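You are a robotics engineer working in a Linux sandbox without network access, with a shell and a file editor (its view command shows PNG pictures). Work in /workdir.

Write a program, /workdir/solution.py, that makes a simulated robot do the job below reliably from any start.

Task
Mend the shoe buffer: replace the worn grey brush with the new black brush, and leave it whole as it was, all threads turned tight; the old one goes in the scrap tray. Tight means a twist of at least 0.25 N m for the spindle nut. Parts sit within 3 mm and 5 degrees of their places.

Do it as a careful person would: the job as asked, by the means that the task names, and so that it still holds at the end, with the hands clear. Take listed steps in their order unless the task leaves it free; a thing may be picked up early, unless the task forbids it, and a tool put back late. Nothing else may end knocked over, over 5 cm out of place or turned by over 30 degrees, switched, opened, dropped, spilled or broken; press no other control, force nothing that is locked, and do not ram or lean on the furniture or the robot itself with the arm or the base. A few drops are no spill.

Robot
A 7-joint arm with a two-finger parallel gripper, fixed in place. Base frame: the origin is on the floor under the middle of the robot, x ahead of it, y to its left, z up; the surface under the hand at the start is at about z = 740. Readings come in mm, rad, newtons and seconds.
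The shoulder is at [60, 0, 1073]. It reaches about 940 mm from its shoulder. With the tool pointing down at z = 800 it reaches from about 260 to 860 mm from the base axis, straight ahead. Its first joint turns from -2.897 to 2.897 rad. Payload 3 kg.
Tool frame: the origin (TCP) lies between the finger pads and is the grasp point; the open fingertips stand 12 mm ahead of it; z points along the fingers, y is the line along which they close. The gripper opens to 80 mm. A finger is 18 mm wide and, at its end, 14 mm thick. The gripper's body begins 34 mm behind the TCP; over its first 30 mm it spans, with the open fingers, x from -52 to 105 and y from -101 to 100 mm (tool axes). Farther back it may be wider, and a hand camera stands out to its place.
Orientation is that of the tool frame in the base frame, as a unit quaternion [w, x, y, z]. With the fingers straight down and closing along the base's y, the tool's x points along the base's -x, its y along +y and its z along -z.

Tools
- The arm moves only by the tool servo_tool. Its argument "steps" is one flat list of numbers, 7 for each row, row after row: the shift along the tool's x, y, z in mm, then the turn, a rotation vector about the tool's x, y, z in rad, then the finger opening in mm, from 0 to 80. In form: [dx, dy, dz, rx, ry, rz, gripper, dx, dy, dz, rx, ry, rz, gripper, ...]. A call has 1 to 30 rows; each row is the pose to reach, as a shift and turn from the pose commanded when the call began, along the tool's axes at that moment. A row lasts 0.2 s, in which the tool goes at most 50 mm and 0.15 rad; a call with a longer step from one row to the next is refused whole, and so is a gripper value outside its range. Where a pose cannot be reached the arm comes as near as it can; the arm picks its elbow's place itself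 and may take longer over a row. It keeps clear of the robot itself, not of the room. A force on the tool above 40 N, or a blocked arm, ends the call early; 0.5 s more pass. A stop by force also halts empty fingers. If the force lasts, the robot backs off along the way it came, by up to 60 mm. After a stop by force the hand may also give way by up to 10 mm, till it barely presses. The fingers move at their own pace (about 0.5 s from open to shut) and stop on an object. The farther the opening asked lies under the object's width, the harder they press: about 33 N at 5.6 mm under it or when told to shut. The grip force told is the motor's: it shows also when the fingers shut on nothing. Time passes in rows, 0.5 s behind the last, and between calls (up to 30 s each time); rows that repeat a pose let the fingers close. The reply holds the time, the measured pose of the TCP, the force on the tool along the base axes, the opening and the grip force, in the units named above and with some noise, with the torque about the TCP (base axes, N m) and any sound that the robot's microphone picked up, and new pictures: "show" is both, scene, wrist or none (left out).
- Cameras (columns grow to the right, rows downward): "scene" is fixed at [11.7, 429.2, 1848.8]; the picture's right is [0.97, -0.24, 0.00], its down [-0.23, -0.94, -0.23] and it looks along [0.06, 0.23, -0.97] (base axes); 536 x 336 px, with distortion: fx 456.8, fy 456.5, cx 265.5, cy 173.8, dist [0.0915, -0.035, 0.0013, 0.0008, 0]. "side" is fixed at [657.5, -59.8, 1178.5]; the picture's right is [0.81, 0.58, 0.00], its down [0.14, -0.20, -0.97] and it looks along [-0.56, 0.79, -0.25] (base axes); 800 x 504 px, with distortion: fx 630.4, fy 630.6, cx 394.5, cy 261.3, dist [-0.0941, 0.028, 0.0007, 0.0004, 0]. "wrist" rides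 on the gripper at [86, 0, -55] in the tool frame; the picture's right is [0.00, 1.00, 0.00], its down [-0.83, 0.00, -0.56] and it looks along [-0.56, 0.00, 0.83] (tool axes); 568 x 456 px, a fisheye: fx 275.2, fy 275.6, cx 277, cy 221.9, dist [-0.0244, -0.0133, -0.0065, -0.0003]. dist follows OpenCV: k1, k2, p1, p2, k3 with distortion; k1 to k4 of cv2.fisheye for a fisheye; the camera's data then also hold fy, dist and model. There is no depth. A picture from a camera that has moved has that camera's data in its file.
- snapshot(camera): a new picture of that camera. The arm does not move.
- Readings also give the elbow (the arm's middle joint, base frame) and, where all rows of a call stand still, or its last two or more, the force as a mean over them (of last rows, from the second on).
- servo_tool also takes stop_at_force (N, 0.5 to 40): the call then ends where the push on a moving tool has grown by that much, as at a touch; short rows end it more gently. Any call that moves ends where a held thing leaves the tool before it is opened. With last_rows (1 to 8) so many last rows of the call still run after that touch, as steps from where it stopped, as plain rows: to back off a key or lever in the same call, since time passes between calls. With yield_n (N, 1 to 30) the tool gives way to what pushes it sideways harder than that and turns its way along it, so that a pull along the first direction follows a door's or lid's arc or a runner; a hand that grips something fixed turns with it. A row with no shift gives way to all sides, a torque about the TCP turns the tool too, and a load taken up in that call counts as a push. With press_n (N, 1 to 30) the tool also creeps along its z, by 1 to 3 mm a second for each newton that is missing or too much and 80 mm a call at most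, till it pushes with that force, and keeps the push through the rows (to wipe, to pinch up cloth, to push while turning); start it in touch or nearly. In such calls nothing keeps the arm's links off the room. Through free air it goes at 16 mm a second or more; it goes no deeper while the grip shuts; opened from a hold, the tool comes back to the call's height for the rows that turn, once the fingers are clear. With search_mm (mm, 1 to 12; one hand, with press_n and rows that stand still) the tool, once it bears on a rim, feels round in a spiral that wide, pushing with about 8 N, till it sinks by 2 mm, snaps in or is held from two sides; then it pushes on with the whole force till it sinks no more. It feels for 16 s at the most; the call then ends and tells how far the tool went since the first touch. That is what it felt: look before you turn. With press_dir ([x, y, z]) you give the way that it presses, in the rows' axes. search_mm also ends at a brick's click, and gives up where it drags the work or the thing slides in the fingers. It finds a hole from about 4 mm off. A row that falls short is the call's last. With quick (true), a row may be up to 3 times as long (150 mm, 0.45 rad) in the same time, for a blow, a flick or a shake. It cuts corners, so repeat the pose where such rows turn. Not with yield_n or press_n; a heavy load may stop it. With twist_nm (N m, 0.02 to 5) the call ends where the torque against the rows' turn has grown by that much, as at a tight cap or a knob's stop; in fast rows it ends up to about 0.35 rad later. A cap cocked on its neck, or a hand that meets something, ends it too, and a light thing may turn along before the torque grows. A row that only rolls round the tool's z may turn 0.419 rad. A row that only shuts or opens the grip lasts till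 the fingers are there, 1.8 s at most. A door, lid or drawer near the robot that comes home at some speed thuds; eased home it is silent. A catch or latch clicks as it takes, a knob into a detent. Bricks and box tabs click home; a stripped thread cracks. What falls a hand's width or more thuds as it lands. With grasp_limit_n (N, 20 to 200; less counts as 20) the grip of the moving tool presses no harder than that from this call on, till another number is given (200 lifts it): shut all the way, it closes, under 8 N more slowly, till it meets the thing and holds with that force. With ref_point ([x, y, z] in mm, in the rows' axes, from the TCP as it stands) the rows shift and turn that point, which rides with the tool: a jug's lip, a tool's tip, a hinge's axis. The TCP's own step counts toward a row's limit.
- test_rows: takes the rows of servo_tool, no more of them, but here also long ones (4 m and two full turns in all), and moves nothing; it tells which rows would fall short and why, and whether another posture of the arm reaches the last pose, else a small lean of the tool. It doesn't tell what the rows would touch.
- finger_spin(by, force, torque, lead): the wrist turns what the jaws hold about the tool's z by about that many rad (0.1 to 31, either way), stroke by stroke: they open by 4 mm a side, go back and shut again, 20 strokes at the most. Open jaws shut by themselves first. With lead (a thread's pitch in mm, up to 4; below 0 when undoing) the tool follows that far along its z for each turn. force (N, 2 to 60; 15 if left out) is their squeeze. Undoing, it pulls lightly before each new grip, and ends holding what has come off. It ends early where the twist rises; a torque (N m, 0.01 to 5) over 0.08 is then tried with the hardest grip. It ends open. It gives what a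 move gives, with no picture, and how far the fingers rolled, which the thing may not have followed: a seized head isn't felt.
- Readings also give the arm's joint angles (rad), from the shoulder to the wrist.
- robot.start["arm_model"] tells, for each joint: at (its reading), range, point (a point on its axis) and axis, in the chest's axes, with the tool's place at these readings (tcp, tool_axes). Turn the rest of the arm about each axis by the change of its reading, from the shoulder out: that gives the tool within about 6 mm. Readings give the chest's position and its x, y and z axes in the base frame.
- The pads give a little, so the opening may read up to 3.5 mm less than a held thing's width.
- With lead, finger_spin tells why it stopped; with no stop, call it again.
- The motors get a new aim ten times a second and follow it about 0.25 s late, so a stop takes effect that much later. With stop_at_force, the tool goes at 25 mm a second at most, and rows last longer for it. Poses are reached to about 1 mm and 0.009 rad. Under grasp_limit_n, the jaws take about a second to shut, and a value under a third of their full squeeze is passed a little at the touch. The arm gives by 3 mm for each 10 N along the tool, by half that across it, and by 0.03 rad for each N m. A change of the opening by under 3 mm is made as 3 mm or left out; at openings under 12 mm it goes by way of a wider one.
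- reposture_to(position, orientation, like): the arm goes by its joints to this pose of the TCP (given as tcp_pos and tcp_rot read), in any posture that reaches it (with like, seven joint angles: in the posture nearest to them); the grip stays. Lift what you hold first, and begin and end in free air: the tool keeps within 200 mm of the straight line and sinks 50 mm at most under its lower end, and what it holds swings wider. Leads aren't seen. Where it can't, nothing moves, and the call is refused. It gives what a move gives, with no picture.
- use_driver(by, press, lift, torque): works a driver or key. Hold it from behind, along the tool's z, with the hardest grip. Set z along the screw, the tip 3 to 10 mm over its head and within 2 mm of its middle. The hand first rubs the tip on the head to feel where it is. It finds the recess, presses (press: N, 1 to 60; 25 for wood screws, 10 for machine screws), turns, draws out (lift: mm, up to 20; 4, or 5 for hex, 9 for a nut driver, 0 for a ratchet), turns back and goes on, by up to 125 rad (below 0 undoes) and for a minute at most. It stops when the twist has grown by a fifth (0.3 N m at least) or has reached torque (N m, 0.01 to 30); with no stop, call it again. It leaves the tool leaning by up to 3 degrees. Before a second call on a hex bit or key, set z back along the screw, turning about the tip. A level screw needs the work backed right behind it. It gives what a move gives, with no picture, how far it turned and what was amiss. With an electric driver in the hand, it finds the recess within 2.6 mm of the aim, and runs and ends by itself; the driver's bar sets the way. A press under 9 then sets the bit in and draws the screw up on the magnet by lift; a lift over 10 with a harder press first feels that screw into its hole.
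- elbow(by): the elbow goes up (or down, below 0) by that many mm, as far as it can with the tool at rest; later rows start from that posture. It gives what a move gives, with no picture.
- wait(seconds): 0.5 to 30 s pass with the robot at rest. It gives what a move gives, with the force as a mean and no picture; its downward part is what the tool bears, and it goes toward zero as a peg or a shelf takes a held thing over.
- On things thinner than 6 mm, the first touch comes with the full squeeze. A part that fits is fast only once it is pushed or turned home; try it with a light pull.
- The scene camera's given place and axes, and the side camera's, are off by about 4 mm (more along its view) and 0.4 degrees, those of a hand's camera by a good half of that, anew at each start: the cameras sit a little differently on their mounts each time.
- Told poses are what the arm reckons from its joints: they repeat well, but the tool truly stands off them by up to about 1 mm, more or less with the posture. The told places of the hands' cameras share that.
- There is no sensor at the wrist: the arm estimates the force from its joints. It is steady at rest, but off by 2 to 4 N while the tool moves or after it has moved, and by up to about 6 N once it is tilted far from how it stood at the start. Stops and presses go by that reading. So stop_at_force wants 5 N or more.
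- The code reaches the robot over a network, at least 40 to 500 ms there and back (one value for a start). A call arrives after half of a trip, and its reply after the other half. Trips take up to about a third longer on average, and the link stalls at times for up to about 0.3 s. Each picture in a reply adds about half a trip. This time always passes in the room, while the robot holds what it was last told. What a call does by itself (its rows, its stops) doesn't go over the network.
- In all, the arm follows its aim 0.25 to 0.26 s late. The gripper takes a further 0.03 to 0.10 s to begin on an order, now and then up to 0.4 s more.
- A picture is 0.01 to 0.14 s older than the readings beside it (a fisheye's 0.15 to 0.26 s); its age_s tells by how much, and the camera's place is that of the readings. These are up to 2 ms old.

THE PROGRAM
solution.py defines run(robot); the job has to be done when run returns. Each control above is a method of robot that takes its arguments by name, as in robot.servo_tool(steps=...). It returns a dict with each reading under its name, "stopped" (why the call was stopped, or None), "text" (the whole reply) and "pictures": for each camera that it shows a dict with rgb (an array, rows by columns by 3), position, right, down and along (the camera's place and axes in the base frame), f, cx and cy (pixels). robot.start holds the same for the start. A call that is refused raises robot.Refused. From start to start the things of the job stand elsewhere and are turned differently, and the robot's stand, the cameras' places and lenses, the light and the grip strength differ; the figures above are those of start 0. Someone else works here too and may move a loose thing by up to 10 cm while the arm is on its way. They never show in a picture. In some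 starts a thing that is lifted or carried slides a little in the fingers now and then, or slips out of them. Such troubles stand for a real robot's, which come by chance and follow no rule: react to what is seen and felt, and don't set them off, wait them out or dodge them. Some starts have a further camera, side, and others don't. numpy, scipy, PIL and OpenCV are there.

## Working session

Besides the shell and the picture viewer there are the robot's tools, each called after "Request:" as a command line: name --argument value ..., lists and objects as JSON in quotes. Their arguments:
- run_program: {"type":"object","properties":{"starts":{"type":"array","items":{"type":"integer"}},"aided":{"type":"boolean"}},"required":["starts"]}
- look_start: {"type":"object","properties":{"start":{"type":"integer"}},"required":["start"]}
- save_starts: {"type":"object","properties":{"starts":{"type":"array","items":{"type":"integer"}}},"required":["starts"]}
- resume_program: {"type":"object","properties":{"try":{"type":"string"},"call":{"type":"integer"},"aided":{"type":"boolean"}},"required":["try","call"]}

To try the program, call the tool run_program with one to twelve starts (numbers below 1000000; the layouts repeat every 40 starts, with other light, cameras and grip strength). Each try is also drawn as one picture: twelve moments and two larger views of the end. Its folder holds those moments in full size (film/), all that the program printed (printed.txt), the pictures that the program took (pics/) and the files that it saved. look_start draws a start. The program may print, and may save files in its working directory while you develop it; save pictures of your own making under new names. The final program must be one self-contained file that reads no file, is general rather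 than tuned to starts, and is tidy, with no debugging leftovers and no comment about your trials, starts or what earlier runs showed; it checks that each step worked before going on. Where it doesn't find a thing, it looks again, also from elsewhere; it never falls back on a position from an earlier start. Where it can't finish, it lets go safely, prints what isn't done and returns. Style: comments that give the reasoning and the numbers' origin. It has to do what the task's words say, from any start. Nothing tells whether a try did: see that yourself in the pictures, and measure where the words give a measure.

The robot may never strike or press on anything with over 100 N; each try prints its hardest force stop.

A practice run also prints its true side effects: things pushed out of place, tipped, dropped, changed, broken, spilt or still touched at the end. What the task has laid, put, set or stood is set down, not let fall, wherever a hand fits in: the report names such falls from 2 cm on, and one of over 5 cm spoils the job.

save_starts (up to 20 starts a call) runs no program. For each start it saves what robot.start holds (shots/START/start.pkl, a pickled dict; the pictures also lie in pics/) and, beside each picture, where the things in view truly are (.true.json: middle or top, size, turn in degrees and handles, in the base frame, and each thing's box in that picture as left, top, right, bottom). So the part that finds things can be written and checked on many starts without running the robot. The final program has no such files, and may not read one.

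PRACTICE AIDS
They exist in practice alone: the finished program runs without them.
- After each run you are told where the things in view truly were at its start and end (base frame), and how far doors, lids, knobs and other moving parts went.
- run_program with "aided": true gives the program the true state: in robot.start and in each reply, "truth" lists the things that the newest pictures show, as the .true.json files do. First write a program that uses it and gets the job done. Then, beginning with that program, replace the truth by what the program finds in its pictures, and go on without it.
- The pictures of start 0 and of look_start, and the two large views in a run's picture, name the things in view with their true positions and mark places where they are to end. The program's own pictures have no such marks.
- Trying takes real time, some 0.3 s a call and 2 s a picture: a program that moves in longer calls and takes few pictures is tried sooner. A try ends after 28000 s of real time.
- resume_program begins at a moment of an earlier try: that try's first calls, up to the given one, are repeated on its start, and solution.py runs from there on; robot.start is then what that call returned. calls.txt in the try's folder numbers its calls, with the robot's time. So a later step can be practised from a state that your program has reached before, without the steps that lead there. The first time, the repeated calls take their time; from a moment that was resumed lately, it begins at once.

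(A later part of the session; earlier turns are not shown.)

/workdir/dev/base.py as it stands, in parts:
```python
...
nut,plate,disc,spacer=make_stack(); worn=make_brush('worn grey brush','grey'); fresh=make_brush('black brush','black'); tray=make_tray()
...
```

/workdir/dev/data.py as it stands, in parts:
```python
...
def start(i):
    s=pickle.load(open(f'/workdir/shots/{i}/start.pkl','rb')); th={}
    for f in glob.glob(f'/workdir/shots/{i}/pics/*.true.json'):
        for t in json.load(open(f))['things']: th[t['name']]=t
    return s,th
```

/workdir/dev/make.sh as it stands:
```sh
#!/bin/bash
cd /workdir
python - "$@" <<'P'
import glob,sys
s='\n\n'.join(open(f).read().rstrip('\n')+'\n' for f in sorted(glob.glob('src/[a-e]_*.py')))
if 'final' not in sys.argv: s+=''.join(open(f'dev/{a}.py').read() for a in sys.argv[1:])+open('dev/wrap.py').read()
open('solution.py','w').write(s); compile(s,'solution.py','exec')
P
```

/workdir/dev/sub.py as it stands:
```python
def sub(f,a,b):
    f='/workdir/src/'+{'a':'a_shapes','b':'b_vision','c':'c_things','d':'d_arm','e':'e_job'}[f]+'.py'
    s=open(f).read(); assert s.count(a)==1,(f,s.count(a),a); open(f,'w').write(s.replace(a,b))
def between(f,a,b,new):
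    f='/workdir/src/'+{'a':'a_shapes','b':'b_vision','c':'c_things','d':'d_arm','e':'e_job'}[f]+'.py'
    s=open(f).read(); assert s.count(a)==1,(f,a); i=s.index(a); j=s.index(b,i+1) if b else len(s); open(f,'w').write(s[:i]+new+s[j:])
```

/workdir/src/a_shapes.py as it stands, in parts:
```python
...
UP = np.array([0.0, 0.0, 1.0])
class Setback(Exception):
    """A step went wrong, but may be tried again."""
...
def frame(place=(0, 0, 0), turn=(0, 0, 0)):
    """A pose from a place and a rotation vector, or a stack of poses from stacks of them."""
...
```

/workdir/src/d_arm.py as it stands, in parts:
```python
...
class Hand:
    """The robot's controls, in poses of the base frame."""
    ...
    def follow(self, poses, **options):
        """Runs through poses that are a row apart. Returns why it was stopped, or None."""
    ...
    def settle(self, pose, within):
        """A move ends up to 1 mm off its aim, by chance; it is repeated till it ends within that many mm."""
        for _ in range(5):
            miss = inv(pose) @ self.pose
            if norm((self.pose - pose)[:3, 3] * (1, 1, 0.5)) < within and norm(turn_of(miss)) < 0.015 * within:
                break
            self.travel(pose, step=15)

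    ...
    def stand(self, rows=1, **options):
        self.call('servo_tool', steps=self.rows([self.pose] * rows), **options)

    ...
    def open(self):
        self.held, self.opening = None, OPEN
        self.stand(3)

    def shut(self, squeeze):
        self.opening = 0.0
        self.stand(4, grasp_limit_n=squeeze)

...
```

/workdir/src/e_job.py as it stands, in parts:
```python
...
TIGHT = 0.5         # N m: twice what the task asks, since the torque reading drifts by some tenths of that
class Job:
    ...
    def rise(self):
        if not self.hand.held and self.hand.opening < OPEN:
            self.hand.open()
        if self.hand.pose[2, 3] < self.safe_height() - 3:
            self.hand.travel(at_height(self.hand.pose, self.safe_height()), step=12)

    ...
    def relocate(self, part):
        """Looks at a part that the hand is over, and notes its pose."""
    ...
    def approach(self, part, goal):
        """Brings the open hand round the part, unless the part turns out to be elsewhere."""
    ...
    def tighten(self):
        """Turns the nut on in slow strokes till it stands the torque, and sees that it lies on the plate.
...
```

Request:
resume_program --try "060_start2029" --call 449 --aided true

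```text
start 2029: the program ran to its end; ended at 1668 s after 241 calls; force stops 1, the hardest at 40 N; side effects: none; picture: runs/061_start2029/film.png
truly, at the start (base frame, mm): black brush middle [794.0, -198.0, 759.0], turned 95.0 degrees; polishing disc middle [690.0, 130.0, 871.0], turned -90.0 degrees; clamp plate middle [690.0, 130.0, 891.0], turned -90.0 degrees; spindle nut middle [690.0, 130.0, 905.0], turned -90.0 degrees; worn grey brush middle [690.0, 130.0, 821.0], turned -90.0 degrees; scrap top [615.0, -60.0, 744.0], turned -90.0 degrees
truly, at the end (base frame, mm): black brush middle [690.0, 130.0, 821.0], turned 90.0 degrees; polishing disc middle [690.0, 130.0, 871.0], turned -90.0 degrees; clamp plate middle [690.0, 130.0, 891.0], turned -90.0 degrees; spindle nut middle [690.0, 130.0, 905.0], turned -103.0 degrees; worn grey brush middle [615.0, -61.0, 763.0], turned -106.0 degrees; scrap top [615.0, -60.0, 744.0], turned -90.0 degrees; scrap tray middle [615.0, -60.0, 752.0], turned -90.0 degrees; shoe buffer leaflet middle [946.0, 278.0, 873.0], turned -100.0 degrees
start -13
undo: w37.4 S(-13) w37.1 S(-13) w36.4 S(-12) w36.4 S(-12)
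round 0: undo 25 | run j7 -1.37->1.145 None F [-1.8, -4.2, -1.5] (-8) (-13) (-13)
round 1: undo -12 -12 -12 -11 -2 16 | run j7 -1.358->1.145 None F [-1.4, -6.1, 3.9] (-7) (-13) (-13)
round 2: undo -12 3 15 15 35 | run j7 -1.367->1.157 None F [-2.8, -4.3, 5.3] (11) (3) (-13)
round 3: undo -12 -2 58 | run j7 -1.367->1.143 None F [-0.9, -3.8, 0.4] (58) (1) (-13)
round 4: undo -8 29 | run j7 -1.367->1.155 None F [-0.5, -2.6, -0.6] (21) (3) (-13)
Done
```

```bash
cd /workdir; cp candidate_043.py solution.py; grep -n "squeeze" src/*.py | head -20; cat dev/sub.py; sed -n 1,40p src/a_shapes.py
```

```text
src/a_shapes.py:145:    squeeze: float = 200.0  # N: the limit of the grip; 200 is none
src/c_things.py:32:    two need a leaning hand. Slanting pads that squeeze hard could flick the light spacer sideways, so it
src/c_things.py:42:                  seat=100, tilt=TILT, squeeze=20, two_faced=True))
src/d_arm.py:269:    def shut(self, squeeze):
src/d_arm.py:271:        self.stand(4, grasp_limit_n=squeeze)
src/e_job.py:314:            self.hand.shut(part.squeeze)
src/e_job.py:329:                self.hand.shut(self.nut.squeeze)
src/e_job.py:491:            self.hand.shut(self.nut.squeeze)
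def sub(f,a,b):
    f='/workdir/src/'+{'a':'a_shapes','b':'b_vision','c':'c_things','d':'d_arm','e':'e_job'}[f]+'.py'
    s=open(f).read(); assert s.count(a)==1,(f,s.count(a),a); open(f,'w').write(s.replace(a,b))
def between(f,a,b,new):
    f='/workdir/src/'+{'a':'a_shapes','b':'b_vision','c':'c_things','d':'d_arm','e':'e_job'}[f]+'.py'
    s=open(f).read(); assert s.count(a)==1,(f,a); i=s.index(a); j=s.index(b,i+1) if b else len(s); open(f,'w').write(s[:i]+new+s[j:])
"""Mends the shoe buffer: takes the stack off its spindle, scraps the worn brush, builds the stack up again.

Lengths are in mm and angles in rad. A pose is a 4 x 4 matrix in the base frame unless its name says otherwise.
A thing's own frame lies in the middle of its foot, with z up.
"""
from contextlib import suppress
from copy import copy
from dataclasses import dataclass, replace
from itertools import chain, dropwhile

import cv2
import numpy as np
from numpy.linalg import inv, norm
from scipy.optimize import least_squares
from scipy.spatial import ConvexHull
from scipy.spatial.transform import Rotation

TABLE = 740.0
QUARTER = np.pi / 2
ROUND = np.radians(np.arange(0, 360, 15))
UP = np.array([0.0, 0.0, 1.0])


class Setback(Exception):
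    """A step went wrong, but may be tried again."""


class Stuck(Exception):
    """The job cannot be finished."""


# ---------------------------------------------------------------- poses

def frame(place=(0, 0, 0), turn=(0, 0, 0)):
    """A pose from a place and a rotation vector, or a stack of poses from stacks of them."""
    place, turn = np.broadcast_arrays(np.array(place, float), np.array(turn, float))
    pose = np.tile(np.eye(4), place.shape[:-1] + (1, 1))
    pose[..., :3, :3] = Rotation.from_rotvec(turn.copy()).as_matrix()
    pose[..., :3, 3] = place
    return pose
```

```bash
cd /workdir; python - <<'P'
exec(open('/workdir/dev/sub.py').read())
between('d',"    def twist(self, by, torque):","    def stand(self",'''    def twist(self, by, step, torque):
        """Rolls about the fingers' axis by step a row, unless it meets that torque first. Returns whether it did."""
        rolls = frame(turn=np.outer(np.linspace(0, by, round(by / step) + 1)[1:], UP))
        return 'torque grew' in (self.follow(list(self.pose @ rolls), twist_nm=torque) or '')

''')
between('e',"    def tighten(self):","    # ------------------------------------------------ the order of work",'''    def tighten(self):
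        """Turns the nut home, and sees that it lies on the plate.

        It binds by fits and starts while it takes up the stack, so one torque stop is no proof: it must stand
        the torque in twelve fresh grips. Between them it gets a brisk turn, which carries it over a binding spot;
        the pads slip on it at about 1 N m, which spares the thread.
        """
        self.approach(self.nut, 'spindle')
        # A grip turns by up to 2.3 rad from here, and the wrist's range ends at 2.9.
        wrist = self.hand.joints[6]
        hold = self.hand.pose @ frame(turn=(np.clip(wrist, -2.0, 0.0) - wrist) * UP)
        stood = 0
        for stroke in range(30):
            self.hand.settle(hold @ frame(turn=stroke % 3 * 0.3 * UP), 1.0)
            self.hand.shut(60)      # more than the hand has, but under a limit it shuts without a bump
            # The test is slow, since a stop comes a quarter second late.
            stood += self.hand.twist(0.45, 0.025, TIGHT)
            if stood == 12:
                self.tight = True
                self.rise()
                return self.relocate(self.nut)
            self.hand.twist(1.2, 0.4, 1.2)
            self.hand.open()
        raise Setback('the spindle nut does not get tight')

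''')
P
cat > dev/logtight.py <<'E'

# ======== dev: log of the true yaw in tighten, then an undo proof and more strokes
_tighten, _twist, _open = Job.tighten, Hand.twist, Hand.open
Y0 = [0]
def tighten_logged(job):
    hand = job.hand; st = dict(y=Y0[0], total=0, out='')
    def yaw():
        hand.stand(show='wrist'); y = next(t for t in hand.reply['truth'] if t['name'] == 'spindle nut')['yaw']
        st['total'] += (y - st['y'] + 180) % 360 - 180; st['y'] = y; return round(st['total'])
    def twist(self, by, step, torque):
        g = self.reply['gripper_force']; s = _twist(self, by, step, torque); st['g'] = g
        st['out'] += (' S' if s else ' p') if step < 0.1 else 'T' if s else ''
        if self.reply['stopped'] and not s: st['out'] += 'F'
        return s
    def opened(self): _open(self); st['out'] += f'({yaw()})'
    st['out'] = f'[{yaw()}]'
    Hand.twist, Hand.open = twist, opened
    try: _tighten(job)
    finally: Hand.twist, Hand.open = _twist, _open; print(st['out'], 'grip', st.get('g'))
    job.approach(job.nut, 'spindle'); hold = hand.pose; out = 'undo proof:'
    for k in range(2):
        hand.settle(hold @ frame(turn=0.2 * k * UP), 1.0); hand.shut(200); s = hand.twist(-0.4, -0.025, 0.3); hand.open(); out += f" {'S' if s else 'p'}({yaw()})"
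    print(out); job.rise()
Job.tighten = tighten_logged
_run0 = run
def run(robot):
    Y0[0] = next((t['yaw'] for t in robot.start['truth'] if t['name'] == 'spindle nut'), 0)
    _run0(robot)
E
grep -n "def rise" -A6 src/e_job.py; python dev/mkresume.py 040_start2021 218 logtight 2>&1 | tail -3
```

```text
55:    def rise(self):
56-        if not self.hand.held and self.hand.opening < OPEN:
57-            self.hand.open()
58-        if self.hand.pose[2, 3] < self.safe_height() - 3:
59-            self.hand.travel(at_height(self.hand.pose, self.safe_height()), step=12)
60-
61-    def go_home(self, direction):
```

Request:
resume_program --try "040_start2021" --call 218 --aided true

```text
start 2021: the program ran to its end; ended at 973 s after 105 calls; force stops 0; side effects: none; picture: runs/062_start2021/film.png
truly, at the start (base frame, mm): black brush middle [890.0, 30.0, 759.0], turned -83.0 degrees; spindle spacer middle [790.0, 180.0, 848.0], turned -90.0 degrees; polishing disc middle [790.0, 180.0, 871.0], turned -90.0 degrees; clamp plate middle [790.0, 180.0, 891.0], turned -90.0 degrees; spindle nut middle [790.0, 180.0, 905.0], turned -90.0 degrees; worn grey brush middle [790.0, 180.0, 821.0], turned -90.0 degrees; scrap top [715.0, -10.0, 744.0], turned -90.0 degrees
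truly, at the end (base frame, mm): black brush middle [790.0, 180.0, 821.0], turned -91.0 degrees; spindle spacer middle [790.0, 180.0, 848.0], turned -91.0 degrees; polishing disc middle [790.0, 180.0, 871.0], turned -89.0 degrees; clamp plate middle [790.0, 180.0, 891.0], turned -90.0 degrees; spindle nut middle [790.0, 180.0, 905.0], turned -159.0 degrees; worn grey brush middle [717.0, -10.0, 763.0], turned -120.0 degrees; scrap top [715.0, -10.0, 744.0], turned -90.0 degrees; scrap tray middle [715.0, -10.0, 752.0], turned -90.0 degrees; shoe buffer leaflet middle [1097.0, 162.0, 873.0], turned -87.0 degrees
[0] S(-69) S(-94) p(-94) S(-94) S(-94) S(-99) S(-99) S(-99) S(-99) S(-99) S(-99) S(-107) S(-107) grip 40.8
undo proof: S(-106) S(-106)
Done
```

```bash
cd /workdir; dev/make.sh final; cp solution.py candidate_063.py; awk 'length>120' solution.py | wc -l; python -m pyflakes solution.py 2>&1 | head
```

```text
0
python3.13: No module named pyflakes
```

Request:
run_program --starts '[4001,4004,4007,4010,4013,4016,4019,4022,4025,4028,4033,4038]'

```text
start 4001: the program ran to its end; ended at 957 s after 285 calls; force stops 0; side effects: none; picture: runs/063_start4001/film.png
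truly, at the start (base frame, mm): black brush middle [722.0, 110.0, 759.0], turned 127.0 degrees; polishing disc middle [640.0, 230.0, 871.0], turned -90.0 degrees; clamp plate middle [640.0, 230.0, 891.0], turned -90.0 degrees; spindle nut middle [640.0, 230.0, 905.0], turned -90.0 degrees; worn grey brush middle [640.0, 230.0, 821.0], turned -90.0 degrees; scrap top [565.0, 40.0, 744.0], turned -90.0 degrees; scrap tray middle [565.0, 40.0, 752.0], turned -90.0 degrees
truly, at the end (base frame, mm): black brush middle [640.0, 230.0, 821.0], turned -180.0 degrees; polishing disc middle [640.0, 230.0, 871.0], turned -90.0 degrees; clamp plate middle [640.0, 230.0, 891.0], turned -90.0 degrees; spindle nut middle [640.0, 230.0, 905.0], turned -139.0 degrees; worn grey brush middle [567.0, 39.0, 763.0], turned -105.0 degrees; scrap top [565.0, 40.0, 744.0], turned -90.0 degrees; shoe buffer leaflet middle [921.0, 196.0, 873.0], turned -90.0 degrees; scrap tray middle [565.0, 40.0, 752.0], turned -90.0 degrees
Done: the black brush is on, the nut is tight and the worn brush is in the tray.

start 4004: the program ran to its end; ended at 955 s after 290 calls; force stops 0; side effects: none; picture: runs/063_start4004/film.png
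truly, at the start (base frame, mm): black brush middle [864.0, 40.0, 759.0], turned -147.0 degrees; polishing disc middle [740.0, 280.0, 871.0], turned -90.0 degrees; clamp plate middle [740.0, 280.0, 891.0], turned -90.0 degrees; spindle nut middle [740.0, 280.0, 905.0], turned -90.0 degrees; worn grey brush middle [740.0, 280.0, 821.0], turned -90.0 degrees; scrap top [665.0, 90.0, 744.0], turned -90.0 degrees
truly, at the end (base frame, mm): black brush middle [740.0, 280.0, 821.0], turned -90.0 degrees; polishing disc middle [740.0, 280.0, 871.0], turned -90.0 degrees; clamp plate middle [740.0, 280.0, 891.0], turned -91.0 degrees; spindle nut middle [740.0, 280.0, 905.0], turned 152.0 degrees; worn grey brush middle [665.0, 90.0, 763.0], turned -118.0 degrees; scrap top [665.0, 90.0, 744.0], turned -90.0 degrees; scrap tray middle [665.0, 90.0, 752.0], turned -90.0 degrees; shoe buffer leaflet middle [1021.0, 372.0, 873.0], turned -89.0 degrees
Setback: the black brush has been moved
Done: the black brush is on, the nut is tight and the worn brush is in the tray.

start 4007: the program ran to its end; ended at 966 s after 275 calls; force stops 0; side effects: none; picture: runs/063_start4007/film.png
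truly, at the start (base frame, mm): black brush middle [867.0, 119.0, 759.0], turned -101.0 degrees; spindle spacer middle [740.0, 280.0, 848.0], turned -90.0 degrees; polishing disc middle [740.0, 280.0, 871.0], turned -90.0 degrees; clamp plate middle [740.0, 280.0, 891.0], turned -90.0 degrees; spindle nut middle [740.0, 280.0, 905.0], turned -90.0 degrees; worn grey brush middle [740.0, 280.0, 821.0], turned -90.0 degrees; scrap top [665.0, 90.0, 744.0], turned -90.0 degrees
truly, at the end (base frame, mm): black brush middle [740.0, 280.0, 821.0], turned -180.0 degrees; spindle spacer middle [740.0, 280.0, 848.0], turned -92.0 degrees; polishing disc middle [740.0, 280.0, 871.0], turned -89.0 degrees; clamp plate middle [740.0, 280.0, 891.0], turned -90.0 degrees; spindle nut middle [740.0, 280.0, 905.0], turned 163.0 degrees; worn grey brush middle [667.0, 90.0, 763.0], turned -120.0 degrees; scrap top [665.0, 90.0, 744.0], turned -90.0 degrees; shoe buffer leaflet middle [930.0, 426.0, 873.0], turned -95.0 degrees; scrap tray middle [665.0, 90.0, 752.0], turned -90.0 degrees
Done: the black brush is on, the nut is tight and the worn brush is in the tray.

start 4010: the program ran to its end; ended at 915 s after 283 calls; force stops 0; side effects: none; picture: runs/063_start4010/film.png
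truly, at the start (base frame, mm): black brush middle [801.0, 16.0, 759.0], turned -107.0 degrees; spindle spacer middle [690.0, 230.0, 848.0], turned -90.0 degrees; polishing disc middle [690.0, 230.0, 871.0], turned -90.0 degrees; clamp plate middle [690.0, 230.0, 891.0], turned -90.0 degrees; spindle nut middle [690.0, 230.0, 905.0], turned -90.0 degrees; worn grey brush middle [690.0, 230.0, 821.0], turned -90.0 degrees; scrap top [615.0, 40.0, 744.0], turned -90.0 degrees
truly, at the end (base frame, mm): black brush middle [690.0, 230.0, 821.0], turned -89.0 degrees; spindle spacer middle [690.0, 230.0, 848.0], turned -90.0 degrees; polishing disc middle [690.0, 231.0, 871.0], turned -91.0 degrees; clamp plate middle [690.0, 230.0, 891.0], turned -90.0 degrees; spindle nut middle [690.0, 230.0, 905.0], turned -45.0 degrees; worn grey brush middle [617.0, 40.0, 763.0], turned -105.0 degrees; scrap top [615.0, 40.0, 744.0], turned -90.0 degrees; scrap tray middle [615.0, 40.0, 752.0], turned -90.0 degrees; shoe buffer leaflet middle [999.0, 304.0, 873.0], turned -85.0 degrees
Done: the black brush is on, the nut is tight and the worn brush is in the tray.

start 4013: the program ran to its end; ended at 949 s after 298 calls; force stops 0; side effects: none; picture: runs/063_start4013/film.png
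truly, at the start (base frame, mm): black brush middle [885.0, -82.0, 759.0], turned -66.0 degrees; polishing disc middle [740.0, 180.0, 871.0], turned -90.0 degrees; clamp plate middle [740.0, 180.0, 891.0], turned -90.0 degrees; spindle nut middle [740.0, 180.0, 905.0], turned -90.0 degrees; worn grey brush middle [740.0, 180.0, 821.0], turned -90.0 degrees; scrap top [665.0, -10.0, 744.0], turned -90.0 degrees
truly, at the end (base frame, mm): black brush middle [740.0, 180.0, 821.0], turned -90.0 degrees; polishing disc middle [740.0, 180.0, 871.0], turned -90.0 degrees; clamp plate middle [740.0, 180.0, 891.0], turned -90.0 degrees; spindle nut middle [740.0, 180.0, 905.0], turned -165.0 degrees; worn grey brush middle [665.0, -10.0, 763.0], turned -150.0 degrees; scrap top [665.0, -10.0, 744.0], turned -90.0 degrees; shoe buffer leaflet middle [1005.0, 226.0, 873.0], turned -77.0 degrees; scrap tray middle [665.0, -10.0, 752.0], turned -90.0 degrees
Setback: the polishing disc has left the fingers
Done: the black brush is on, the nut is tight and the worn brush is in the tray.

start 4016: the program ran to its end; ended at 937 s after 281 calls; force stops 0; side effects: none; picture: runs/063_start4016/film.png
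truly, at the start (base frame, mm): black brush middle [296.0, 848.0, 759.0], turned 145.0 degrees; spindle spacer middle [20.0, 740.0, 848.0], turned 0.0 degrees; polishing disc middle [20.0, 740.0, 871.0], turned 0.0 degrees; clamp plate middle [20.0, 740.0, 891.0], turned 0.0 degrees; spindle nut middle [20.0, 740.0, 905.0], turned 0.0 degrees; worn grey brush middle [20.0, 740.0, 821.0], turned 0.0 degrees; scrap top [210.0, 665.0, 744.0], turned 0.0 degrees
truly, at the end (base frame, mm): black brush middle [21.0, 740.0, 821.0], turned 90.0 degrees; spindle spacer middle [21.0, 740.0, 848.0], turned 0.0 degrees; polishing disc middle [21.0, 740.0, 871.0], turned 0.0 degrees; clamp plate middle [20.0, 740.0, 891.0], turned 1.0 degrees; spindle nut middle [20.0, 740.0, 905.0], turned -113.0 degrees; worn grey brush middle [211.0, 669.0, 763.0], turned -30.0 degrees; scrap top [210.0, 665.0, 744.0], turned 0.0 degrees; shoe buffer leaflet middle [-86.0, 996.0, 873.0], turned 0.0 degrees; scrap tray middle [210.0, 665.0, 752.0], turned 0.0 degrees
Done: the black brush is on, the nut is tight and the worn brush is in the tray.

start 4019: the program ran to its end; ended at 1086 s after 286 calls; force stops 0; side effects: none; picture: runs/063_start4019/film.png
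truly, at the start (base frame, mm): black brush middle [283.0, 762.0, 759.0], turned 6.0 degrees; spindle spacer middle [70.0, 690.0, 848.0], turned 0.0 degrees; polishing disc middle [70.0, 690.0, 871.0], turned 0.0 degrees; clamp plate middle [70.0, 690.0, 891.0], turned 0.0 degrees; spindle nut middle [70.0, 690.0, 905.0], turned 0.0 degrees; worn grey brush middle [70.0, 690.0, 821.0], turned 0.0 degrees; scrap top [260.0, 615.0, 744.0], turned 0.0 degrees
truly, at the end (base frame, mm): black brush middle [70.0, 690.0, 821.0], turned 1.0 degrees; spindle spacer middle [70.0, 690.0, 848.0], turned 0.0 degrees; polishing disc middle [70.0, 690.0, 871.0], turned 0.0 degrees; clamp plate middle [70.0, 690.0, 891.0], turned 0.0 degrees; spindle nut middle [70.0, 690.0, 905.0], turned -60.0 degrees; worn grey brush middle [260.0, 615.0, 763.0], turned 0.0 degrees; scrap top [260.0, 615.0, 744.0], turned 0.0 degrees; shoe buffer leaflet middle [131.0, 940.0, 873.0], turned 1.0 degrees; scrap tray middle [260.0, 615.0, 752.0], turned 0.0 degrees
Setback: the spindle spacer has been moved
Done: the black brush is on, the nut is tight and the worn brush is in the tray.

start 4022: the program ran to its end; ended at 1018 s after 299 calls; force stops 0; side effects: none; picture: runs/063_start4022/film.png
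truly, at the start (base frame, mm): black brush middle [795.0, -5.0, 759.0], turned -161.0 degrees; spindle spacer middle [690.0, 230.0, 848.0], turned -90.0 degrees; polishing disc middle [690.0, 230.0, 871.0], turned -90.0 degrees; clamp plate middle [690.0, 230.0, 891.0], turned -90.0 degrees; spindle nut middle [690.0, 230.0, 905.0], turned -90.0 degrees; worn grey brush middle [690.0, 230.0, 821.0], turned -90.0 degrees; scrap top [615.0, 40.0, 744.0], turned -90.0 degrees
truly, at the end (base frame, mm): black brush middle [690.0, 230.0, 821.0], turned 180.0 degrees; spindle spacer middle [690.0, 230.0, 848.0], turned -89.0 degrees; polishing disc middle [690.0, 230.0, 871.0], turned -91.0 degrees; clamp plate middle [690.0, 230.0, 891.0], turned -91.0 degrees; spindle nut middle [690.0, 230.0, 905.0], turned -142.0 degrees; worn grey brush middle [616.0, 40.0, 763.0], turned -105.0 degrees; scrap top [615.0, 40.0, 744.0], turned -90.0 degrees; shoe buffer leaflet middle [913.0, 332.0, 873.0], turned -85.0 degrees; scrap tray middle [615.0, 40.0, 752.0], turned -90.0 degrees
Done: the black brush is on, the nut is tight and the worn brush is in the tray.

start 4025: the program ran to its end; ended at 955 s after 285 calls; force stops 0; side effects: none; picture: runs/063_start4025/film.png
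truly, at the start (base frame, mm): black brush middle [568.0, -509.0, 759.0], turned -44.0 degrees; spindle spacer middle [651.0, -325.0, 848.0], turned -135.0 degrees; polishing disc middle [651.0, -325.0, 871.0], turned -135.0 degrees; clamp plate middle [651.0, -325.0, 891.0], turned -135.0 degrees; spindle nut middle [651.0, -325.0, 905.0], turned -135.0 degrees; worn grey brush middle [651.0, -325.0, 821.0], turned -135.0 degrees; scrap top [463.0, -407.0, 744.0], turned -135.0 degrees
truly, at the end (base frame, mm): black brush middle [651.0, -326.0, 821.0], turned -45.0 degrees; spindle spacer middle [651.0, -326.0, 848.0], turned -135.0 degrees; polishing disc middle [651.0, -326.0, 871.0], turned -135.0 degrees; clamp plate middle [650.0, -325.0, 891.0], turned -135.0 degrees; spindle nut middle [651.0, -325.0, 905.0], turned 170.0 degrees; worn grey brush middle [462.0, -408.0, 763.0], turned -135.0 degrees; scrap top [463.0, -407.0, 744.0], turned -135.0 degrees; scrap tray middle [463.0, -407.0, 752.0], turned -135.0 degrees; shoe buffer leaflet middle [842.0, -539.0, 873.0], turned -129.0 degrees
Done: the black brush is on, the nut is tight and the worn brush is in the tray.

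start 4028: the program ran to its end; ended at 997 s after 301 calls; force stops 0; side effects: none; picture: runs/063_start4028/film.png
truly, at the start (base frame, mm): black brush middle [584.0, 584.0, 759.0], turned -149.0 degrees; spindle spacer middle [361.0, 686.0, 848.0], turned -45.0 degrees; polishing disc middle [361.0, 686.0, 871.0], turned -45.0 degrees; clamp plate middle [361.0, 686.0, 891.0], turned -45.0 degrees; spindle nut middle [361.0, 686.0, 905.0], turned -45.0 degrees; worn grey brush middle [361.0, 686.0, 821.0], turned -45.0 degrees; scrap top [442.0, 499.0, 744.0], turned -45.0 degrees; scrap tray middle [442.0, 499.0, 752.0], turned -45.0 degrees
truly, at the end (base frame, mm): black brush middle [361.0, 685.0, 821.0], turned -135.0 degrees; spindle spacer middle [361.0, 685.0, 848.0], turned -44.0 degrees; polishing disc middle [361.0, 685.0, 871.0], turned -46.0 degrees; clamp plate middle [361.0, 686.0, 891.0], turned -45.0 degrees; spindle nut middle [361.0, 686.0, 905.0], turned -103.0 degrees; worn grey brush middle [442.0, 499.0, 763.0], turned -60.0 degrees; scrap top [442.0, 499.0, 744.0], turned -45.0 degrees; shoe buffer leaflet middle [439.0, 884.0, 873.0], turned -52.0 degrees; scrap tray middle [442.0, 499.0, 752.0], turned -45.0 degrees
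Setback: the fingers shut to 0.0 mm, which is not the spindle nut
Done: the black brush is on, the nut is tight and the worn brush is in the tray.

start 4033: the program ran to its end; ended at 986 s after 278 calls; force stops 0; side effects: none; picture: runs/063_start4033/film.png
truly, at the start (base frame, mm): black brush middle [788.0, 114.0, 759.0], turned 29.0 degrees; spindle spacer middle [690.0, 330.0, 848.0], turned -90.0 degrees; polishing disc middle [690.0, 330.0, 871.0], turned -90.0 degrees; clamp plate middle [690.0, 330.0, 891.0], turned -90.0 degrees; spindle nut middle [690.0, 330.0, 905.0], turned -90.0 degrees; worn grey brush middle [690.0, 330.0, 821.0], turned -90.0 degrees; scrap top [615.0, 140.0, 744.0], turned -90.0 degrees
truly, at the end (base frame, mm): black brush middle [690.0, 330.0, 821.0], turned 91.0 degrees; spindle spacer middle [690.0, 330.0, 848.0], turned -90.0 degrees; polishing disc middle [690.0, 330.0, 871.0], turned -90.0 degrees; clamp plate middle [690.0, 330.0, 891.0], turned -90.0 degrees; spindle nut middle [690.0, 330.0, 905.0], turned 150.0 degrees; worn grey brush middle [616.0, 141.0, 763.0], turned -120.0 degrees; scrap top [615.0, 140.0, 744.0], turned -90.0 degrees; shoe buffer leaflet middle [913.0, 440.0, 873.0], turned -77.0 degrees; scrap tray middle [615.0, 140.0, 752.0], turned -90.0 degrees
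Done: the black brush is on, the nut is tight and the worn brush is in the tray.

start 4038: the program ran to its end; ended at 918 s after 277 calls; force stops 0; side effects: none; picture: runs/063_start4038/film.png
truly, at the start (base frame, mm): black brush middle [771.0, -46.0, 759.0], turned 9.0 degrees; polishing disc middle [690.0, 230.0, 871.0], turned -90.0 degrees; clamp plate middle [690.0, 230.0, 891.0], turned -90.0 degrees; spindle nut middle [690.0, 230.0, 905.0], turned -90.0 degrees; worn grey brush middle [690.0, 230.0, 821.0], turned -90.0 degrees; scrap top [615.0, 40.0, 744.0], turned -90.0 degrees
truly, at the end (base frame, mm): black brush middle [690.0, 231.0, 821.0], turned 0.0 degrees; polishing disc middle [690.0, 231.0, 871.0], turned -90.0 degrees; clamp plate middle [690.0, 230.0, 891.0], turned 180.0 degrees; spindle nut middle [690.0, 230.0, 905.0], turned -97.0 degrees; worn grey brush middle [616.0, 41.0, 763.0], turned -105.0 degrees; scrap top [615.0, 40.0, 744.0], turned -90.0 degrees; shoe buffer leaflet middle [943.0, 312.0, 873.0], turned -71.0 degrees; scrap tray middle [615.0, 40.0, 752.0], turned -90.0 degrees
Done: the black brush is on, the nut is tight and the worn brush is in the tray.
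```

```bash
cd /workdir; cat > dev/proof2.py <<'E'
# ======== dev: proof load in both directions, after a finished try
def run(robot):
    def yaw(r): return next((t['yaw'] for t in r.get('truth', []) if t['name'] == 'spindle nut'), None)
    def hold(g, n=2, **k): return robot.servo_tool(steps=[0, 0, 0, 0, 0, 0, g] * n, **k)
    def roll(by, g, n, **k): return robot.servo_tool(steps=[v for i in range(1, n + 1) for v in (0, 0, 0, 0, 0, by * i / n, g)], **k)
    r = hold(70, show='wrist'); y0 = yaw(r); dz = r['tcp_pos'][2] - 910.8
    robot.servo_tool(steps=[v for k in range(1, 21) for v in (0, 0, dz * k / 20, 0, 0, 0, 70)], stop_at_force=10)
    out = []
    for sign, limit in ((1, 0.3), (1, 0.4), (-1, 0.3), (-1, 0.3)):
        hold(0, 6, grasp_limit_n=60)
        s = roll(sign * 0.4, 0, 16, twist_nm=limit)['stopped']; hold(70, 4); y = yaw(hold(70, 1, show='wrist'))
        out.append(f"{sign * limit:+}: {'stop' if s else 'PASSED'} {(y0 - y + 180) % 360 - 180:.0f} deg")
        roll(-sign * 0.13, 70, 2)
    print('proof:', '; '.join(out))
    robot.servo_tool(steps=[v for k in range(1, 11) for v in (0, 0, -dz * k / 10, 0, 0, 0, 70)])
E
cp dev/proof2.py solution.py; for d in runs/063_*; do echo $d $(tail -1 $d/calls.txt); done
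```

```text
runs/063_start4001 285 957.3 s servo_tool
runs/063_start4004 290 954.8 s servo_tool
runs/063_start4007 275 966.1 s servo_tool
runs/063_start4010 283 915.1 s servo_tool
runs/063_start4013 298 949.0 s servo_tool
runs/063_start4016 281 936.6 s servo_tool
runs/063_start4019 286 1085.5 s servo_tool
runs/063_start4022 299 1017.8 s servo_tool
runs/063_start4025 285 954.9 s servo_tool
runs/063_start4028 301 996.7 s servo_tool
runs/063_start4033 278 986.1 s servo_tool
runs/063_start4038 277 918.2 s servo_tool
```

Request:
resume_program --try "063_start4010" --call 283 --aided true

```text
start 4010: the program ran to its end; ended at 955 s after 23 calls; force stops 0; side effects: none; picture: runs/064_start4010/film.png
truly, at the start (base frame, mm): black brush middle [801.0, 16.0, 759.0], turned -107.0 degrees; spindle spacer middle [690.0, 230.0, 848.0], turned -90.0 degrees; polishing disc middle [690.0, 230.0, 871.0], turned -90.0 degrees; clamp plate middle [690.0, 230.0, 891.0], turned -90.0 degrees; spindle nut middle [690.0, 230.0, 905.0], turned -90.0 degrees; worn grey brush middle [690.0, 230.0, 821.0], turned -90.0 degrees; scrap top [615.0, 40.0, 744.0], turned -90.0 degrees
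truly, at the end (base frame, mm): black brush middle [690.0, 230.0, 821.0], turned -89.0 degrees; spindle spacer middle [690.0, 230.0, 848.0], turned -90.0 degrees; polishing disc middle [690.0, 231.0, 871.0], turned -91.0 degrees; clamp plate middle [690.0, 230.0, 891.0], turned -90.0 degrees; spindle nut middle [690.0, 230.0, 905.0], turned -45.0 degrees; worn grey brush middle [617.0, 40.0, 763.0], turned -105.0 degrees; scrap top [615.0, 40.0, 744.0], turned -90.0 degrees; scrap tray middle [615.0, 40.0, 752.0], turned -90.0 degrees; shoe buffer leaflet middle [999.0, 304.0, 873.0], turned -85.0 degrees
proof: +0.3: stop 0 deg; +0.4: stop 0 deg; -0.3: stop 0 deg; -0.3: stop 0 deg
```

Request:
resume_program --try "063_start4038" --call 277 --aided true

```text
start 4038: the program ran to its end; ended at 954 s after 23 calls; force stops 0; side effects: none; picture: runs/065_start4038/film.png
truly, at the start (base frame, mm): black brush middle [771.0, -46.0, 759.0], turned 9.0 degrees; polishing disc middle [690.0, 230.0, 871.0], turned -90.0 degrees; clamp plate middle [690.0, 230.0, 891.0], turned -90.0 degrees; spindle nut middle [690.0, 230.0, 905.0], turned -90.0 degrees; worn grey brush middle [690.0, 230.0, 821.0], turned -90.0 degrees; scrap top [615.0, 40.0, 744.0], turned -90.0 degrees
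truly, at the end (base frame, mm): black brush middle [690.0, 231.0, 821.0], turned 0.0 degrees; polishing disc middle [690.0, 231.0, 871.0], turned -90.0 degrees; clamp plate middle [690.0, 230.0, 891.0], turned -180.0 degrees; spindle nut middle [690.0, 230.0, 905.0], turned -97.0 degrees; worn grey brush middle [616.0, 41.0, 763.0], turned -105.0 degrees; scrap top [615.0, 40.0, 744.0], turned -90.0 degrees; shoe buffer leaflet middle [943.0, 312.0, 873.0], turned -71.0 degrees; scrap tray middle [615.0, 40.0, 752.0], turned -90.0 degrees
proof: +0.3: stop 0 deg; +0.4: stop 0 deg; -0.3: stop 0 deg; -0.3: stop 0 deg
```

Request:
resume_program --try "063_start4001" --call 285 --aided true

```text
start 4001: the program ran to its end; ended at 995 s after 23 calls; force stops 0; side effects: none; picture: runs/066_start4001/film.png
truly, at the start (base frame, mm): black brush middle [722.0, 110.0, 759.0], turned 127.0 degrees; polishing disc middle [640.0, 230.0, 871.0], turned -90.0 degrees; clamp plate middle [640.0, 230.0, 891.0], turned -90.0 degrees; spindle nut middle [640.0, 230.0, 905.0], turned -90.0 degrees; worn grey brush middle [640.0, 230.0, 821.0], turned -90.0 degrees; scrap top [565.0, 40.0, 744.0], turned -90.0 degrees; scrap tray middle [565.0, 40.0, 752.0], turned -90.0 degrees
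truly, at the end (base frame, mm): black brush middle [640.0, 230.0, 821.0], turned -180.0 degrees; polishing disc middle [640.0, 230.0, 871.0], turned -90.0 degrees; clamp plate middle [640.0, 230.0, 891.0], turned -90.0 degrees; spindle nut middle [640.0, 230.0, 905.0], turned -139.0 degrees; worn grey brush middle [567.0, 39.0, 763.0], turned -105.0 degrees; scrap top [565.0, 40.0, 744.0], turned -90.0 degrees; shoe buffer leaflet middle [921.0, 196.0, 873.0], turned -90.0 degrees; scrap tray middle [565.0, 40.0, 752.0], turned -90.0 degrees
proof: +0.3: stop 0 deg; +0.4: stop 0 deg; -0.3: stop 0 deg; -0.3: stop 0 deg
```

Request:
resume_program --try "063_start4004" --call 290 --aided true

```text
start 4004: the program ran to its end; ended at 994 s after 23 calls; force stops 0; side effects: none; picture: runs/067_start4004/film.png
truly, at the start (base frame, mm): black brush middle [864.0, 40.0, 759.0], turned -147.0 degrees; polishing disc middle [740.0, 280.0, 871.0], turned -90.0 degrees; clamp plate middle [740.0, 280.0, 891.0], turned -90.0 degrees; spindle nut middle [740.0, 280.0, 905.0], turned -90.0 degrees; worn grey brush middle [740.0, 280.0, 821.0], turned -90.0 degrees; scrap top [665.0, 90.0, 744.0], turned -90.0 degrees
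truly, at the end (base frame, mm): black brush middle [740.0, 280.0, 821.0], turned -90.0 degrees; polishing disc middle [740.0, 280.0, 871.0], turned -90.0 degrees; clamp plate middle [740.0, 280.0, 891.0], turned -91.0 degrees; spindle nut middle [740.0, 280.0, 905.0], turned 152.0 degrees; worn grey brush middle [665.0, 90.0, 763.0], turned -118.0 degrees; scrap top [665.0, 90.0, 744.0], turned -90.0 degrees; scrap tray middle [665.0, 90.0, 752.0], turned -90.0 degrees; shoe buffer leaflet middle [1021.0, 372.0, 873.0], turned -89.0 degrees
proof: +0.3: stop 0 deg; +0.4: stop 0 deg; -0.3: stop 0 deg; -0.3: stop 0 deg
```

Request:
resume_program --try "063_start4007" --call 275 --aided true

```text
start 4007: the program ran to its end; ended at 1005 s after 23 calls; force stops 0; side effects: none; picture: runs/068_start4007/film.png
truly, at the start (base frame, mm): black brush middle [867.0, 119.0, 759.0], turned -101.0 degrees; spindle spacer middle [740.0, 280.0, 848.0], turned -90.0 degrees; polishing disc middle [740.0, 280.0, 871.0], turned -90.0 degrees; clamp plate middle [740.0, 280.0, 891.0], turned -90.0 degrees; spindle nut middle [740.0, 280.0, 905.0], turned -90.0 degrees; worn grey brush middle [740.0, 280.0, 821.0], turned -90.0 degrees; scrap top [665.0, 90.0, 744.0], turned -90.0 degrees
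truly, at the end (base frame, mm): black brush middle [740.0, 280.0, 821.0], turned -180.0 degrees; spindle spacer middle [740.0, 280.0, 848.0], turned -92.0 degrees; polishing disc middle [740.0, 280.0, 871.0], turned -89.0 degrees; clamp plate middle [740.0, 280.0, 891.0], turned -90.0 degrees; spindle nut middle [740.0, 280.0, 905.0], turned 164.0 degrees; worn grey brush middle [667.0, 90.0, 763.0], turned -120.0 degrees; scrap top [665.0, 90.0, 744.0], turned -90.0 degrees; shoe buffer leaflet middle [930.0, 426.0, 873.0], turned -95.0 degrees; scrap tray middle [665.0, 90.0, 752.0], turned -90.0 degrees
proof: +0.3: stop 0 deg; +0.4: stop 0 deg; -0.3: stop -1 deg; -0.3: stop -1 deg
```

Request:
resume_program --try "063_start4013" --call 298 --aided true

```text
start 4013: the program ran to its end; ended at 986 s after 23 calls; force stops 0; side effects: none; picture: runs/069_start4013/film.png
truly, at the start (base frame, mm): black brush middle [885.0, -82.0, 759.0], turned -66.0 degrees; polishing disc middle [740.0, 180.0, 871.0], turned -90.0 degrees; clamp plate middle [740.0, 180.0, 891.0], turned -90.0 degrees; spindle nut middle [740.0, 180.0, 905.0], turned -90.0 degrees; worn grey brush middle [740.0, 180.0, 821.0], turned -90.0 degrees; scrap top [665.0, -10.0, 744.0], turned -90.0 degrees
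truly, at the end (base frame, mm): black brush middle [740.0, 180.0, 821.0], turned -90.0 degrees; polishing disc middle [740.0, 180.0, 871.0], turned -90.0 degrees; clamp plate middle [740.0, 180.0, 891.0], turned -90.0 degrees; spindle nut middle [740.0, 180.0, 905.0], turned -165.0 degrees; worn grey brush middle [665.0, -10.0, 763.0], turned -150.0 degrees; scrap top [665.0, -10.0, 744.0], turned -90.0 degrees; shoe buffer leaflet middle [1005.0, 226.0, 873.0], turned -77.0 degrees; scrap tray middle [665.0, -10.0, 752.0], turned -90.0 degrees
proof: +0.3: stop 0 deg; +0.4: stop 0 deg; -0.3: stop 0 deg; -0.3: stop 0 deg
```

Request:
resume_program --try "063_start4016" --call 281 --aided true

```text
start 4016: the program ran to its end; ended at 971 s after 23 calls; force stops 0; side effects: none; picture: runs/070_start4016/film.png
truly, at the start (base frame, mm): black brush middle [296.0, 848.0, 759.0], turned 145.0 degrees; spindle spacer middle [20.0, 740.0, 848.0], turned 0.0 degrees; polishing disc middle [20.0, 740.0, 871.0], turned 0.0 degrees; clamp plate middle [20.0, 740.0, 891.0], turned 0.0 degrees; spindle nut middle [20.0, 740.0, 905.0], turned 0.0 degrees; worn grey brush middle [20.0, 740.0, 821.0], turned 0.0 degrees; scrap top [210.0, 665.0, 744.0], turned 0.0 degrees
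truly, at the end (base frame, mm): black brush middle [21.0, 740.0, 821.0], turned 90.0 degrees; spindle spacer middle [21.0, 740.0, 848.0], turned 0.0 degrees; polishing disc middle [21.0, 740.0, 871.0], turned 0.0 degrees; clamp plate middle [20.0, 740.0, 891.0], turned 1.0 degrees; spindle nut middle [20.0, 740.0, 905.0], turned -113.0 degrees; worn grey brush middle [211.0, 669.0, 763.0], turned -30.0 degrees; scrap top [210.0, 665.0, 744.0], turned 0.0 degrees; shoe buffer leaflet middle [-86.0, 996.0, 873.0], turned 0.0 degrees; scrap tray middle [210.0, 665.0, 752.0], turned 0.0 degrees
proof: +0.3: stop 0 deg; +0.4: stop 0 deg; -0.3: stop 0 deg; -0.3: stop 0 deg
```

Request:
resume_program --try "063_start4019" --call 286 --aided true

```text
start 4019: the program ran to its end; ended at 1137 s after 23 calls; force stops 0; side effects: none; picture: runs/071_start4019/film.png
truly, at the start (base frame, mm): black brush middle [283.0, 762.0, 759.0], turned 6.0 degrees; spindle spacer middle [70.0, 690.0, 848.0], turned 0.0 degrees; polishing disc middle [70.0, 690.0, 871.0], turned 0.0 degrees; clamp plate middle [70.0, 690.0, 891.0], turned 0.0 degrees; spindle nut middle [70.0, 690.0, 905.0], turned 0.0 degrees; worn grey brush middle [70.0, 690.0, 821.0], turned 0.0 degrees; scrap top [260.0, 615.0, 744.0], turned 0.0 degrees
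truly, at the end (base frame, mm): black brush middle [70.0, 690.0, 821.0], turned 1.0 degrees; spindle spacer middle [70.0, 690.0, 848.0], turned 0.0 degrees; polishing disc middle [70.0, 690.0, 871.0], turned 0.0 degrees; clamp plate middle [70.0, 690.0, 891.0], turned 0.0 degrees; spindle nut middle [70.0, 690.0, 905.0], turned -59.0 degrees; worn grey brush middle [260.0, 615.0, 763.0], turned 0.0 degrees; scrap top [260.0, 615.0, 744.0], turned 0.0 degrees; shoe buffer leaflet middle [131.0, 940.0, 873.0], turned 1.0 degrees; scrap tray middle [260.0, 615.0, 752.0], turned 0.0 degrees
proof: +0.3: stop 0 deg; +0.4: stop 0 deg; -0.3: PASSED -1 deg; -0.3: stop -1 deg
```

Request:
resume_program --try "063_start4022" --call 299 --aided true

```text
start 4022: the program ran to its end; ended at 1063 s after 23 calls; force stops 0; side effects: none; picture: runs/072_start4022/film.png
truly, at the start (base frame, mm): black brush middle [795.0, -5.0, 759.0], turned -161.0 degrees; spindle spacer middle [690.0, 230.0, 848.0], turned -90.0 degrees; polishing disc middle [690.0, 230.0, 871.0], turned -90.0 degrees; clamp plate middle [690.0, 230.0, 891.0], turned -90.0 degrees; spindle nut middle [690.0, 230.0, 905.0], turned -90.0 degrees; worn grey brush middle [690.0, 230.0, 821.0], turned -90.0 degrees; scrap top [615.0, 40.0, 744.0], turned -90.0 degrees
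truly, at the end (base frame, mm): black brush middle [690.0, 230.0, 821.0], turned 180.0 degrees; spindle spacer middle [690.0, 230.0, 848.0], turned -89.0 degrees; polishing disc middle [690.0, 230.0, 871.0], turned -91.0 degrees; clamp plate middle [690.0, 230.0, 891.0], turned -91.0 degrees; spindle nut middle [690.0, 230.0, 905.0], turned -141.0 degrees; worn grey brush middle [616.0, 40.0, 763.0], turned -105.0 degrees; scrap top [615.0, 40.0, 744.0], turned -90.0 degrees; shoe buffer leaflet middle [913.0, 332.0, 873.0], turned -85.0 degrees; scrap tray middle [615.0, 40.0, 752.0], turned -90.0 degrees
proof: +0.3: stop 0 deg; +0.4: stop 0 deg; -0.3: stop 0 deg; -0.3: stop -1 deg
```

Request:
resume_program --try "063_start4025" --call 285 --aided true

```text
start 4025: the program ran to its end; ended at 991 s after 23 calls; force stops 0; side effects: none; picture: runs/073_start4025/film.png
truly, at the start (base frame, mm): black brush middle [568.0, -509.0, 759.0], turned -44.0 degrees; spindle spacer middle [651.0, -325.0, 848.0], turned -135.0 degrees; polishing disc middle [651.0, -325.0, 871.0], turned -135.0 degrees; clamp plate middle [651.0, -325.0, 891.0], turned -135.0 degrees; spindle nut middle [651.0, -325.0, 905.0], turned -135.0 degrees; worn grey brush middle [651.0, -325.0, 821.0], turned -135.0 degrees; scrap top [463.0, -407.0, 744.0], turned -135.0 degrees
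truly, at the end (base frame, mm): black brush middle [651.0, -326.0, 821.0], turned -45.0 degrees; spindle spacer middle [651.0, -326.0, 848.0], turned -135.0 degrees; polishing disc middle [651.0, -326.0, 871.0], turned -135.0 degrees; clamp plate middle [650.0, -325.0, 891.0], turned -135.0 degrees; spindle nut middle [651.0, -325.0, 905.0], turned 170.0 degrees; worn grey brush middle [462.0, -408.0, 763.0], turned -135.0 degrees; scrap top [463.0, -407.0, 744.0], turned -135.0 degrees; shoe buffer leaflet middle [842.0, -539.0, 873.0], turned -129.0 degrees; scrap tray middle [463.0, -407.0, 752.0], turned -135.0 degrees
proof: +0.3: stop 0 deg; +0.4: stop 0 deg; -0.3: stop 0 deg; -0.3: stop 0 deg
```

Request:
resume_program --try "063_start4028" --call 301 --aided true

```text
start 4028: the program ran to its end; ended at 1034 s after 23 calls; force stops 0; side effects: none; picture: runs/074_start4028/film.png
truly, at the start (base frame, mm): black brush middle [584.0, 584.0, 759.0], turned -149.0 degrees; spindle spacer middle [361.0, 686.0, 848.0], turned -45.0 degrees; polishing disc middle [361.0, 686.0, 871.0], turned -45.0 degrees; clamp plate middle [361.0, 686.0, 891.0], turned -45.0 degrees; spindle nut middle [361.0, 686.0, 905.0], turned -45.0 degrees; worn grey brush middle [361.0, 686.0, 821.0], turned -45.0 degrees; scrap top [442.0, 499.0, 744.0], turned -45.0 degrees; scrap tray middle [442.0, 499.0, 752.0], turned -45.0 degrees
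truly, at the end (base frame, mm): black brush middle [361.0, 685.0, 821.0], turned -135.0 degrees; spindle spacer middle [361.0, 685.0, 848.0], turned -44.0 degrees; polishing disc middle [361.0, 685.0, 871.0], turned -46.0 degrees; clamp plate middle [361.0, 686.0, 891.0], turned -45.0 degrees; spindle nut middle [361.0, 686.0, 905.0], turned -103.0 degrees; worn grey brush middle [442.0, 499.0, 763.0], turned -60.0 degrees; scrap top [442.0, 499.0, 744.0], turned -45.0 degrees; shoe buffer leaflet middle [439.0, 884.0, 873.0], turned -52.0 degrees; scrap tray middle [442.0, 499.0, 752.0], turned -45.0 degrees
proof: +0.3: stop 0 deg; +0.4: stop 0 deg; -0.3: stop 0 deg; -0.3: stop 0 deg
```

Request:
resume_program --try "063_start4033" --call 278 --aided true

```text
start 4033: the program ran to its end; ended at 1026 s after 23 calls; force stops 0; side effects: none; picture: runs/075_start4033/film.png
truly, at the start (base frame, mm): black brush middle [788.0, 114.0, 759.0], turned 29.0 degrees; spindle spacer middle [690.0, 330.0, 848.0], turned -90.0 degrees; polishing disc middle [690.0, 330.0, 871.0], turned -90.0 degrees; clamp plate middle [690.0, 330.0, 891.0], turned -90.0 degrees; spindle nut middle [690.0, 330.0, 905.0], turned -90.0 degrees; worn grey brush middle [690.0, 330.0, 821.0], turned -90.0 degrees; scrap top [615.0, 140.0, 744.0], turned -90.0 degrees
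truly, at the end (base frame, mm): black brush middle [690.0, 330.0, 821.0], turned 91.0 degrees; spindle spacer middle [690.0, 330.0, 848.0], turned -90.0 degrees; polishing disc middle [690.0, 330.0, 871.0], turned -90.0 degrees; clamp plate middle [690.0, 330.0, 891.0], turned -90.0 degrees; spindle nut middle [690.0, 330.0, 905.0], turned 150.0 degrees; worn grey brush middle [616.0, 141.0, 763.0], turned -120.0 degrees; scrap top [615.0, 140.0, 744.0], turned -90.0 degrees; shoe buffer leaflet middle [913.0, 440.0, 873.0], turned -77.0 degrees; scrap tray middle [615.0, 140.0, 752.0], turned -90.0 degrees
proof: +0.3: stop 0 deg; +0.4: stop 0 deg; -0.3: stop 0 deg; -0.3: stop 0 deg
```

```bash
cd /workdir; head -2 solution.py; dev/make.sh final; cmp solution.py candidate_063.py && cmp solution.py runs/063_start4001/solution.py && echo "solution.py = the program of run 063"; ls runs | tail -14; ls runs/063_start4001/film | tail -5; ls runs/063_start4001/pics | tail -6; for d in runs/06[4-9]_* runs/07*; do echo $d $(cat $d/printed.txt); done
```

```text
# ======== dev: proof load in both directions, after a finished try
def run(robot):
solution.py = the program of run 063
063_start4033
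063_start4038
064_start4010
065_start4038
066_start4001
067_start4004
068_start4007
069_start4013
070_start4016
071_start4019
072_start4022
073_start4025
074_start4028
075_start4033
07_460s.png
08_544s.png
09_689s.png
10_851s.png
11_957s.png
246_wrist.json
246_wrist.png
248_wrist.json
248_wrist.png
317_wrist.json
317_wrist.png
runs/064_start4010 proof: +0.3: stop 0 deg; +0.4: stop 0 deg; -0.3: stop 0 deg; -0.3: stop 0 deg
runs/065_start4038 proof: +0.3: stop 0 deg; +0.4: stop 0 deg; -0.3: stop 0 deg; -0.3: stop 0 deg
runs/066_start4001 proof: +0.3: stop 0 deg; +0.4: stop 0 deg; -0.3: stop 0 deg; -0.3: stop 0 deg
runs/067_start4004 proof: +0.3: stop 0 deg; +0.4: stop 0 deg; -0.3: stop 0 deg; -0.3: stop 0 deg
runs/068_start4007 proof: +0.3: stop 0 deg; +0.4: stop 0 deg; -0.3: stop -1 deg; -0.3: stop -1 deg
runs/069_start4013 proof: +0.3: stop 0 deg; +0.4: stop 0 deg; -0.3: stop 0 deg; -0.3: stop 0 deg
runs/070_start4016 proof: +0.3: stop 0 deg; +0.4: stop 0 deg; -0.3: stop 0 deg; -0.3: stop 0 deg
runs/071_start4019 proof: +0.3: stop 0 deg; +0.4: stop 0 deg; -0.3: PASSED -1 deg; -0.3: stop -1 deg
runs/072_start4022 proof: +0.3: stop 0 deg; +0.4: stop 0 deg; -0.3: stop 0 deg; -0.3: stop -1 deg
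runs/073_start4025 proof: +0.3: stop 0 deg; +0.4: stop 0 deg; -0.3: stop 0 deg; -0.3: stop 0 deg
runs/074_start4028 proof: +0.3: stop 0 deg; +0.4: stop 0 deg; -0.3: stop 0 deg; -0.3: stop 0 deg
runs/075_start4033 proof: +0.3: stop 0 deg; +0.4: stop 0 deg; -0.3: stop 0 deg; -0.3: stop 0 deg
```

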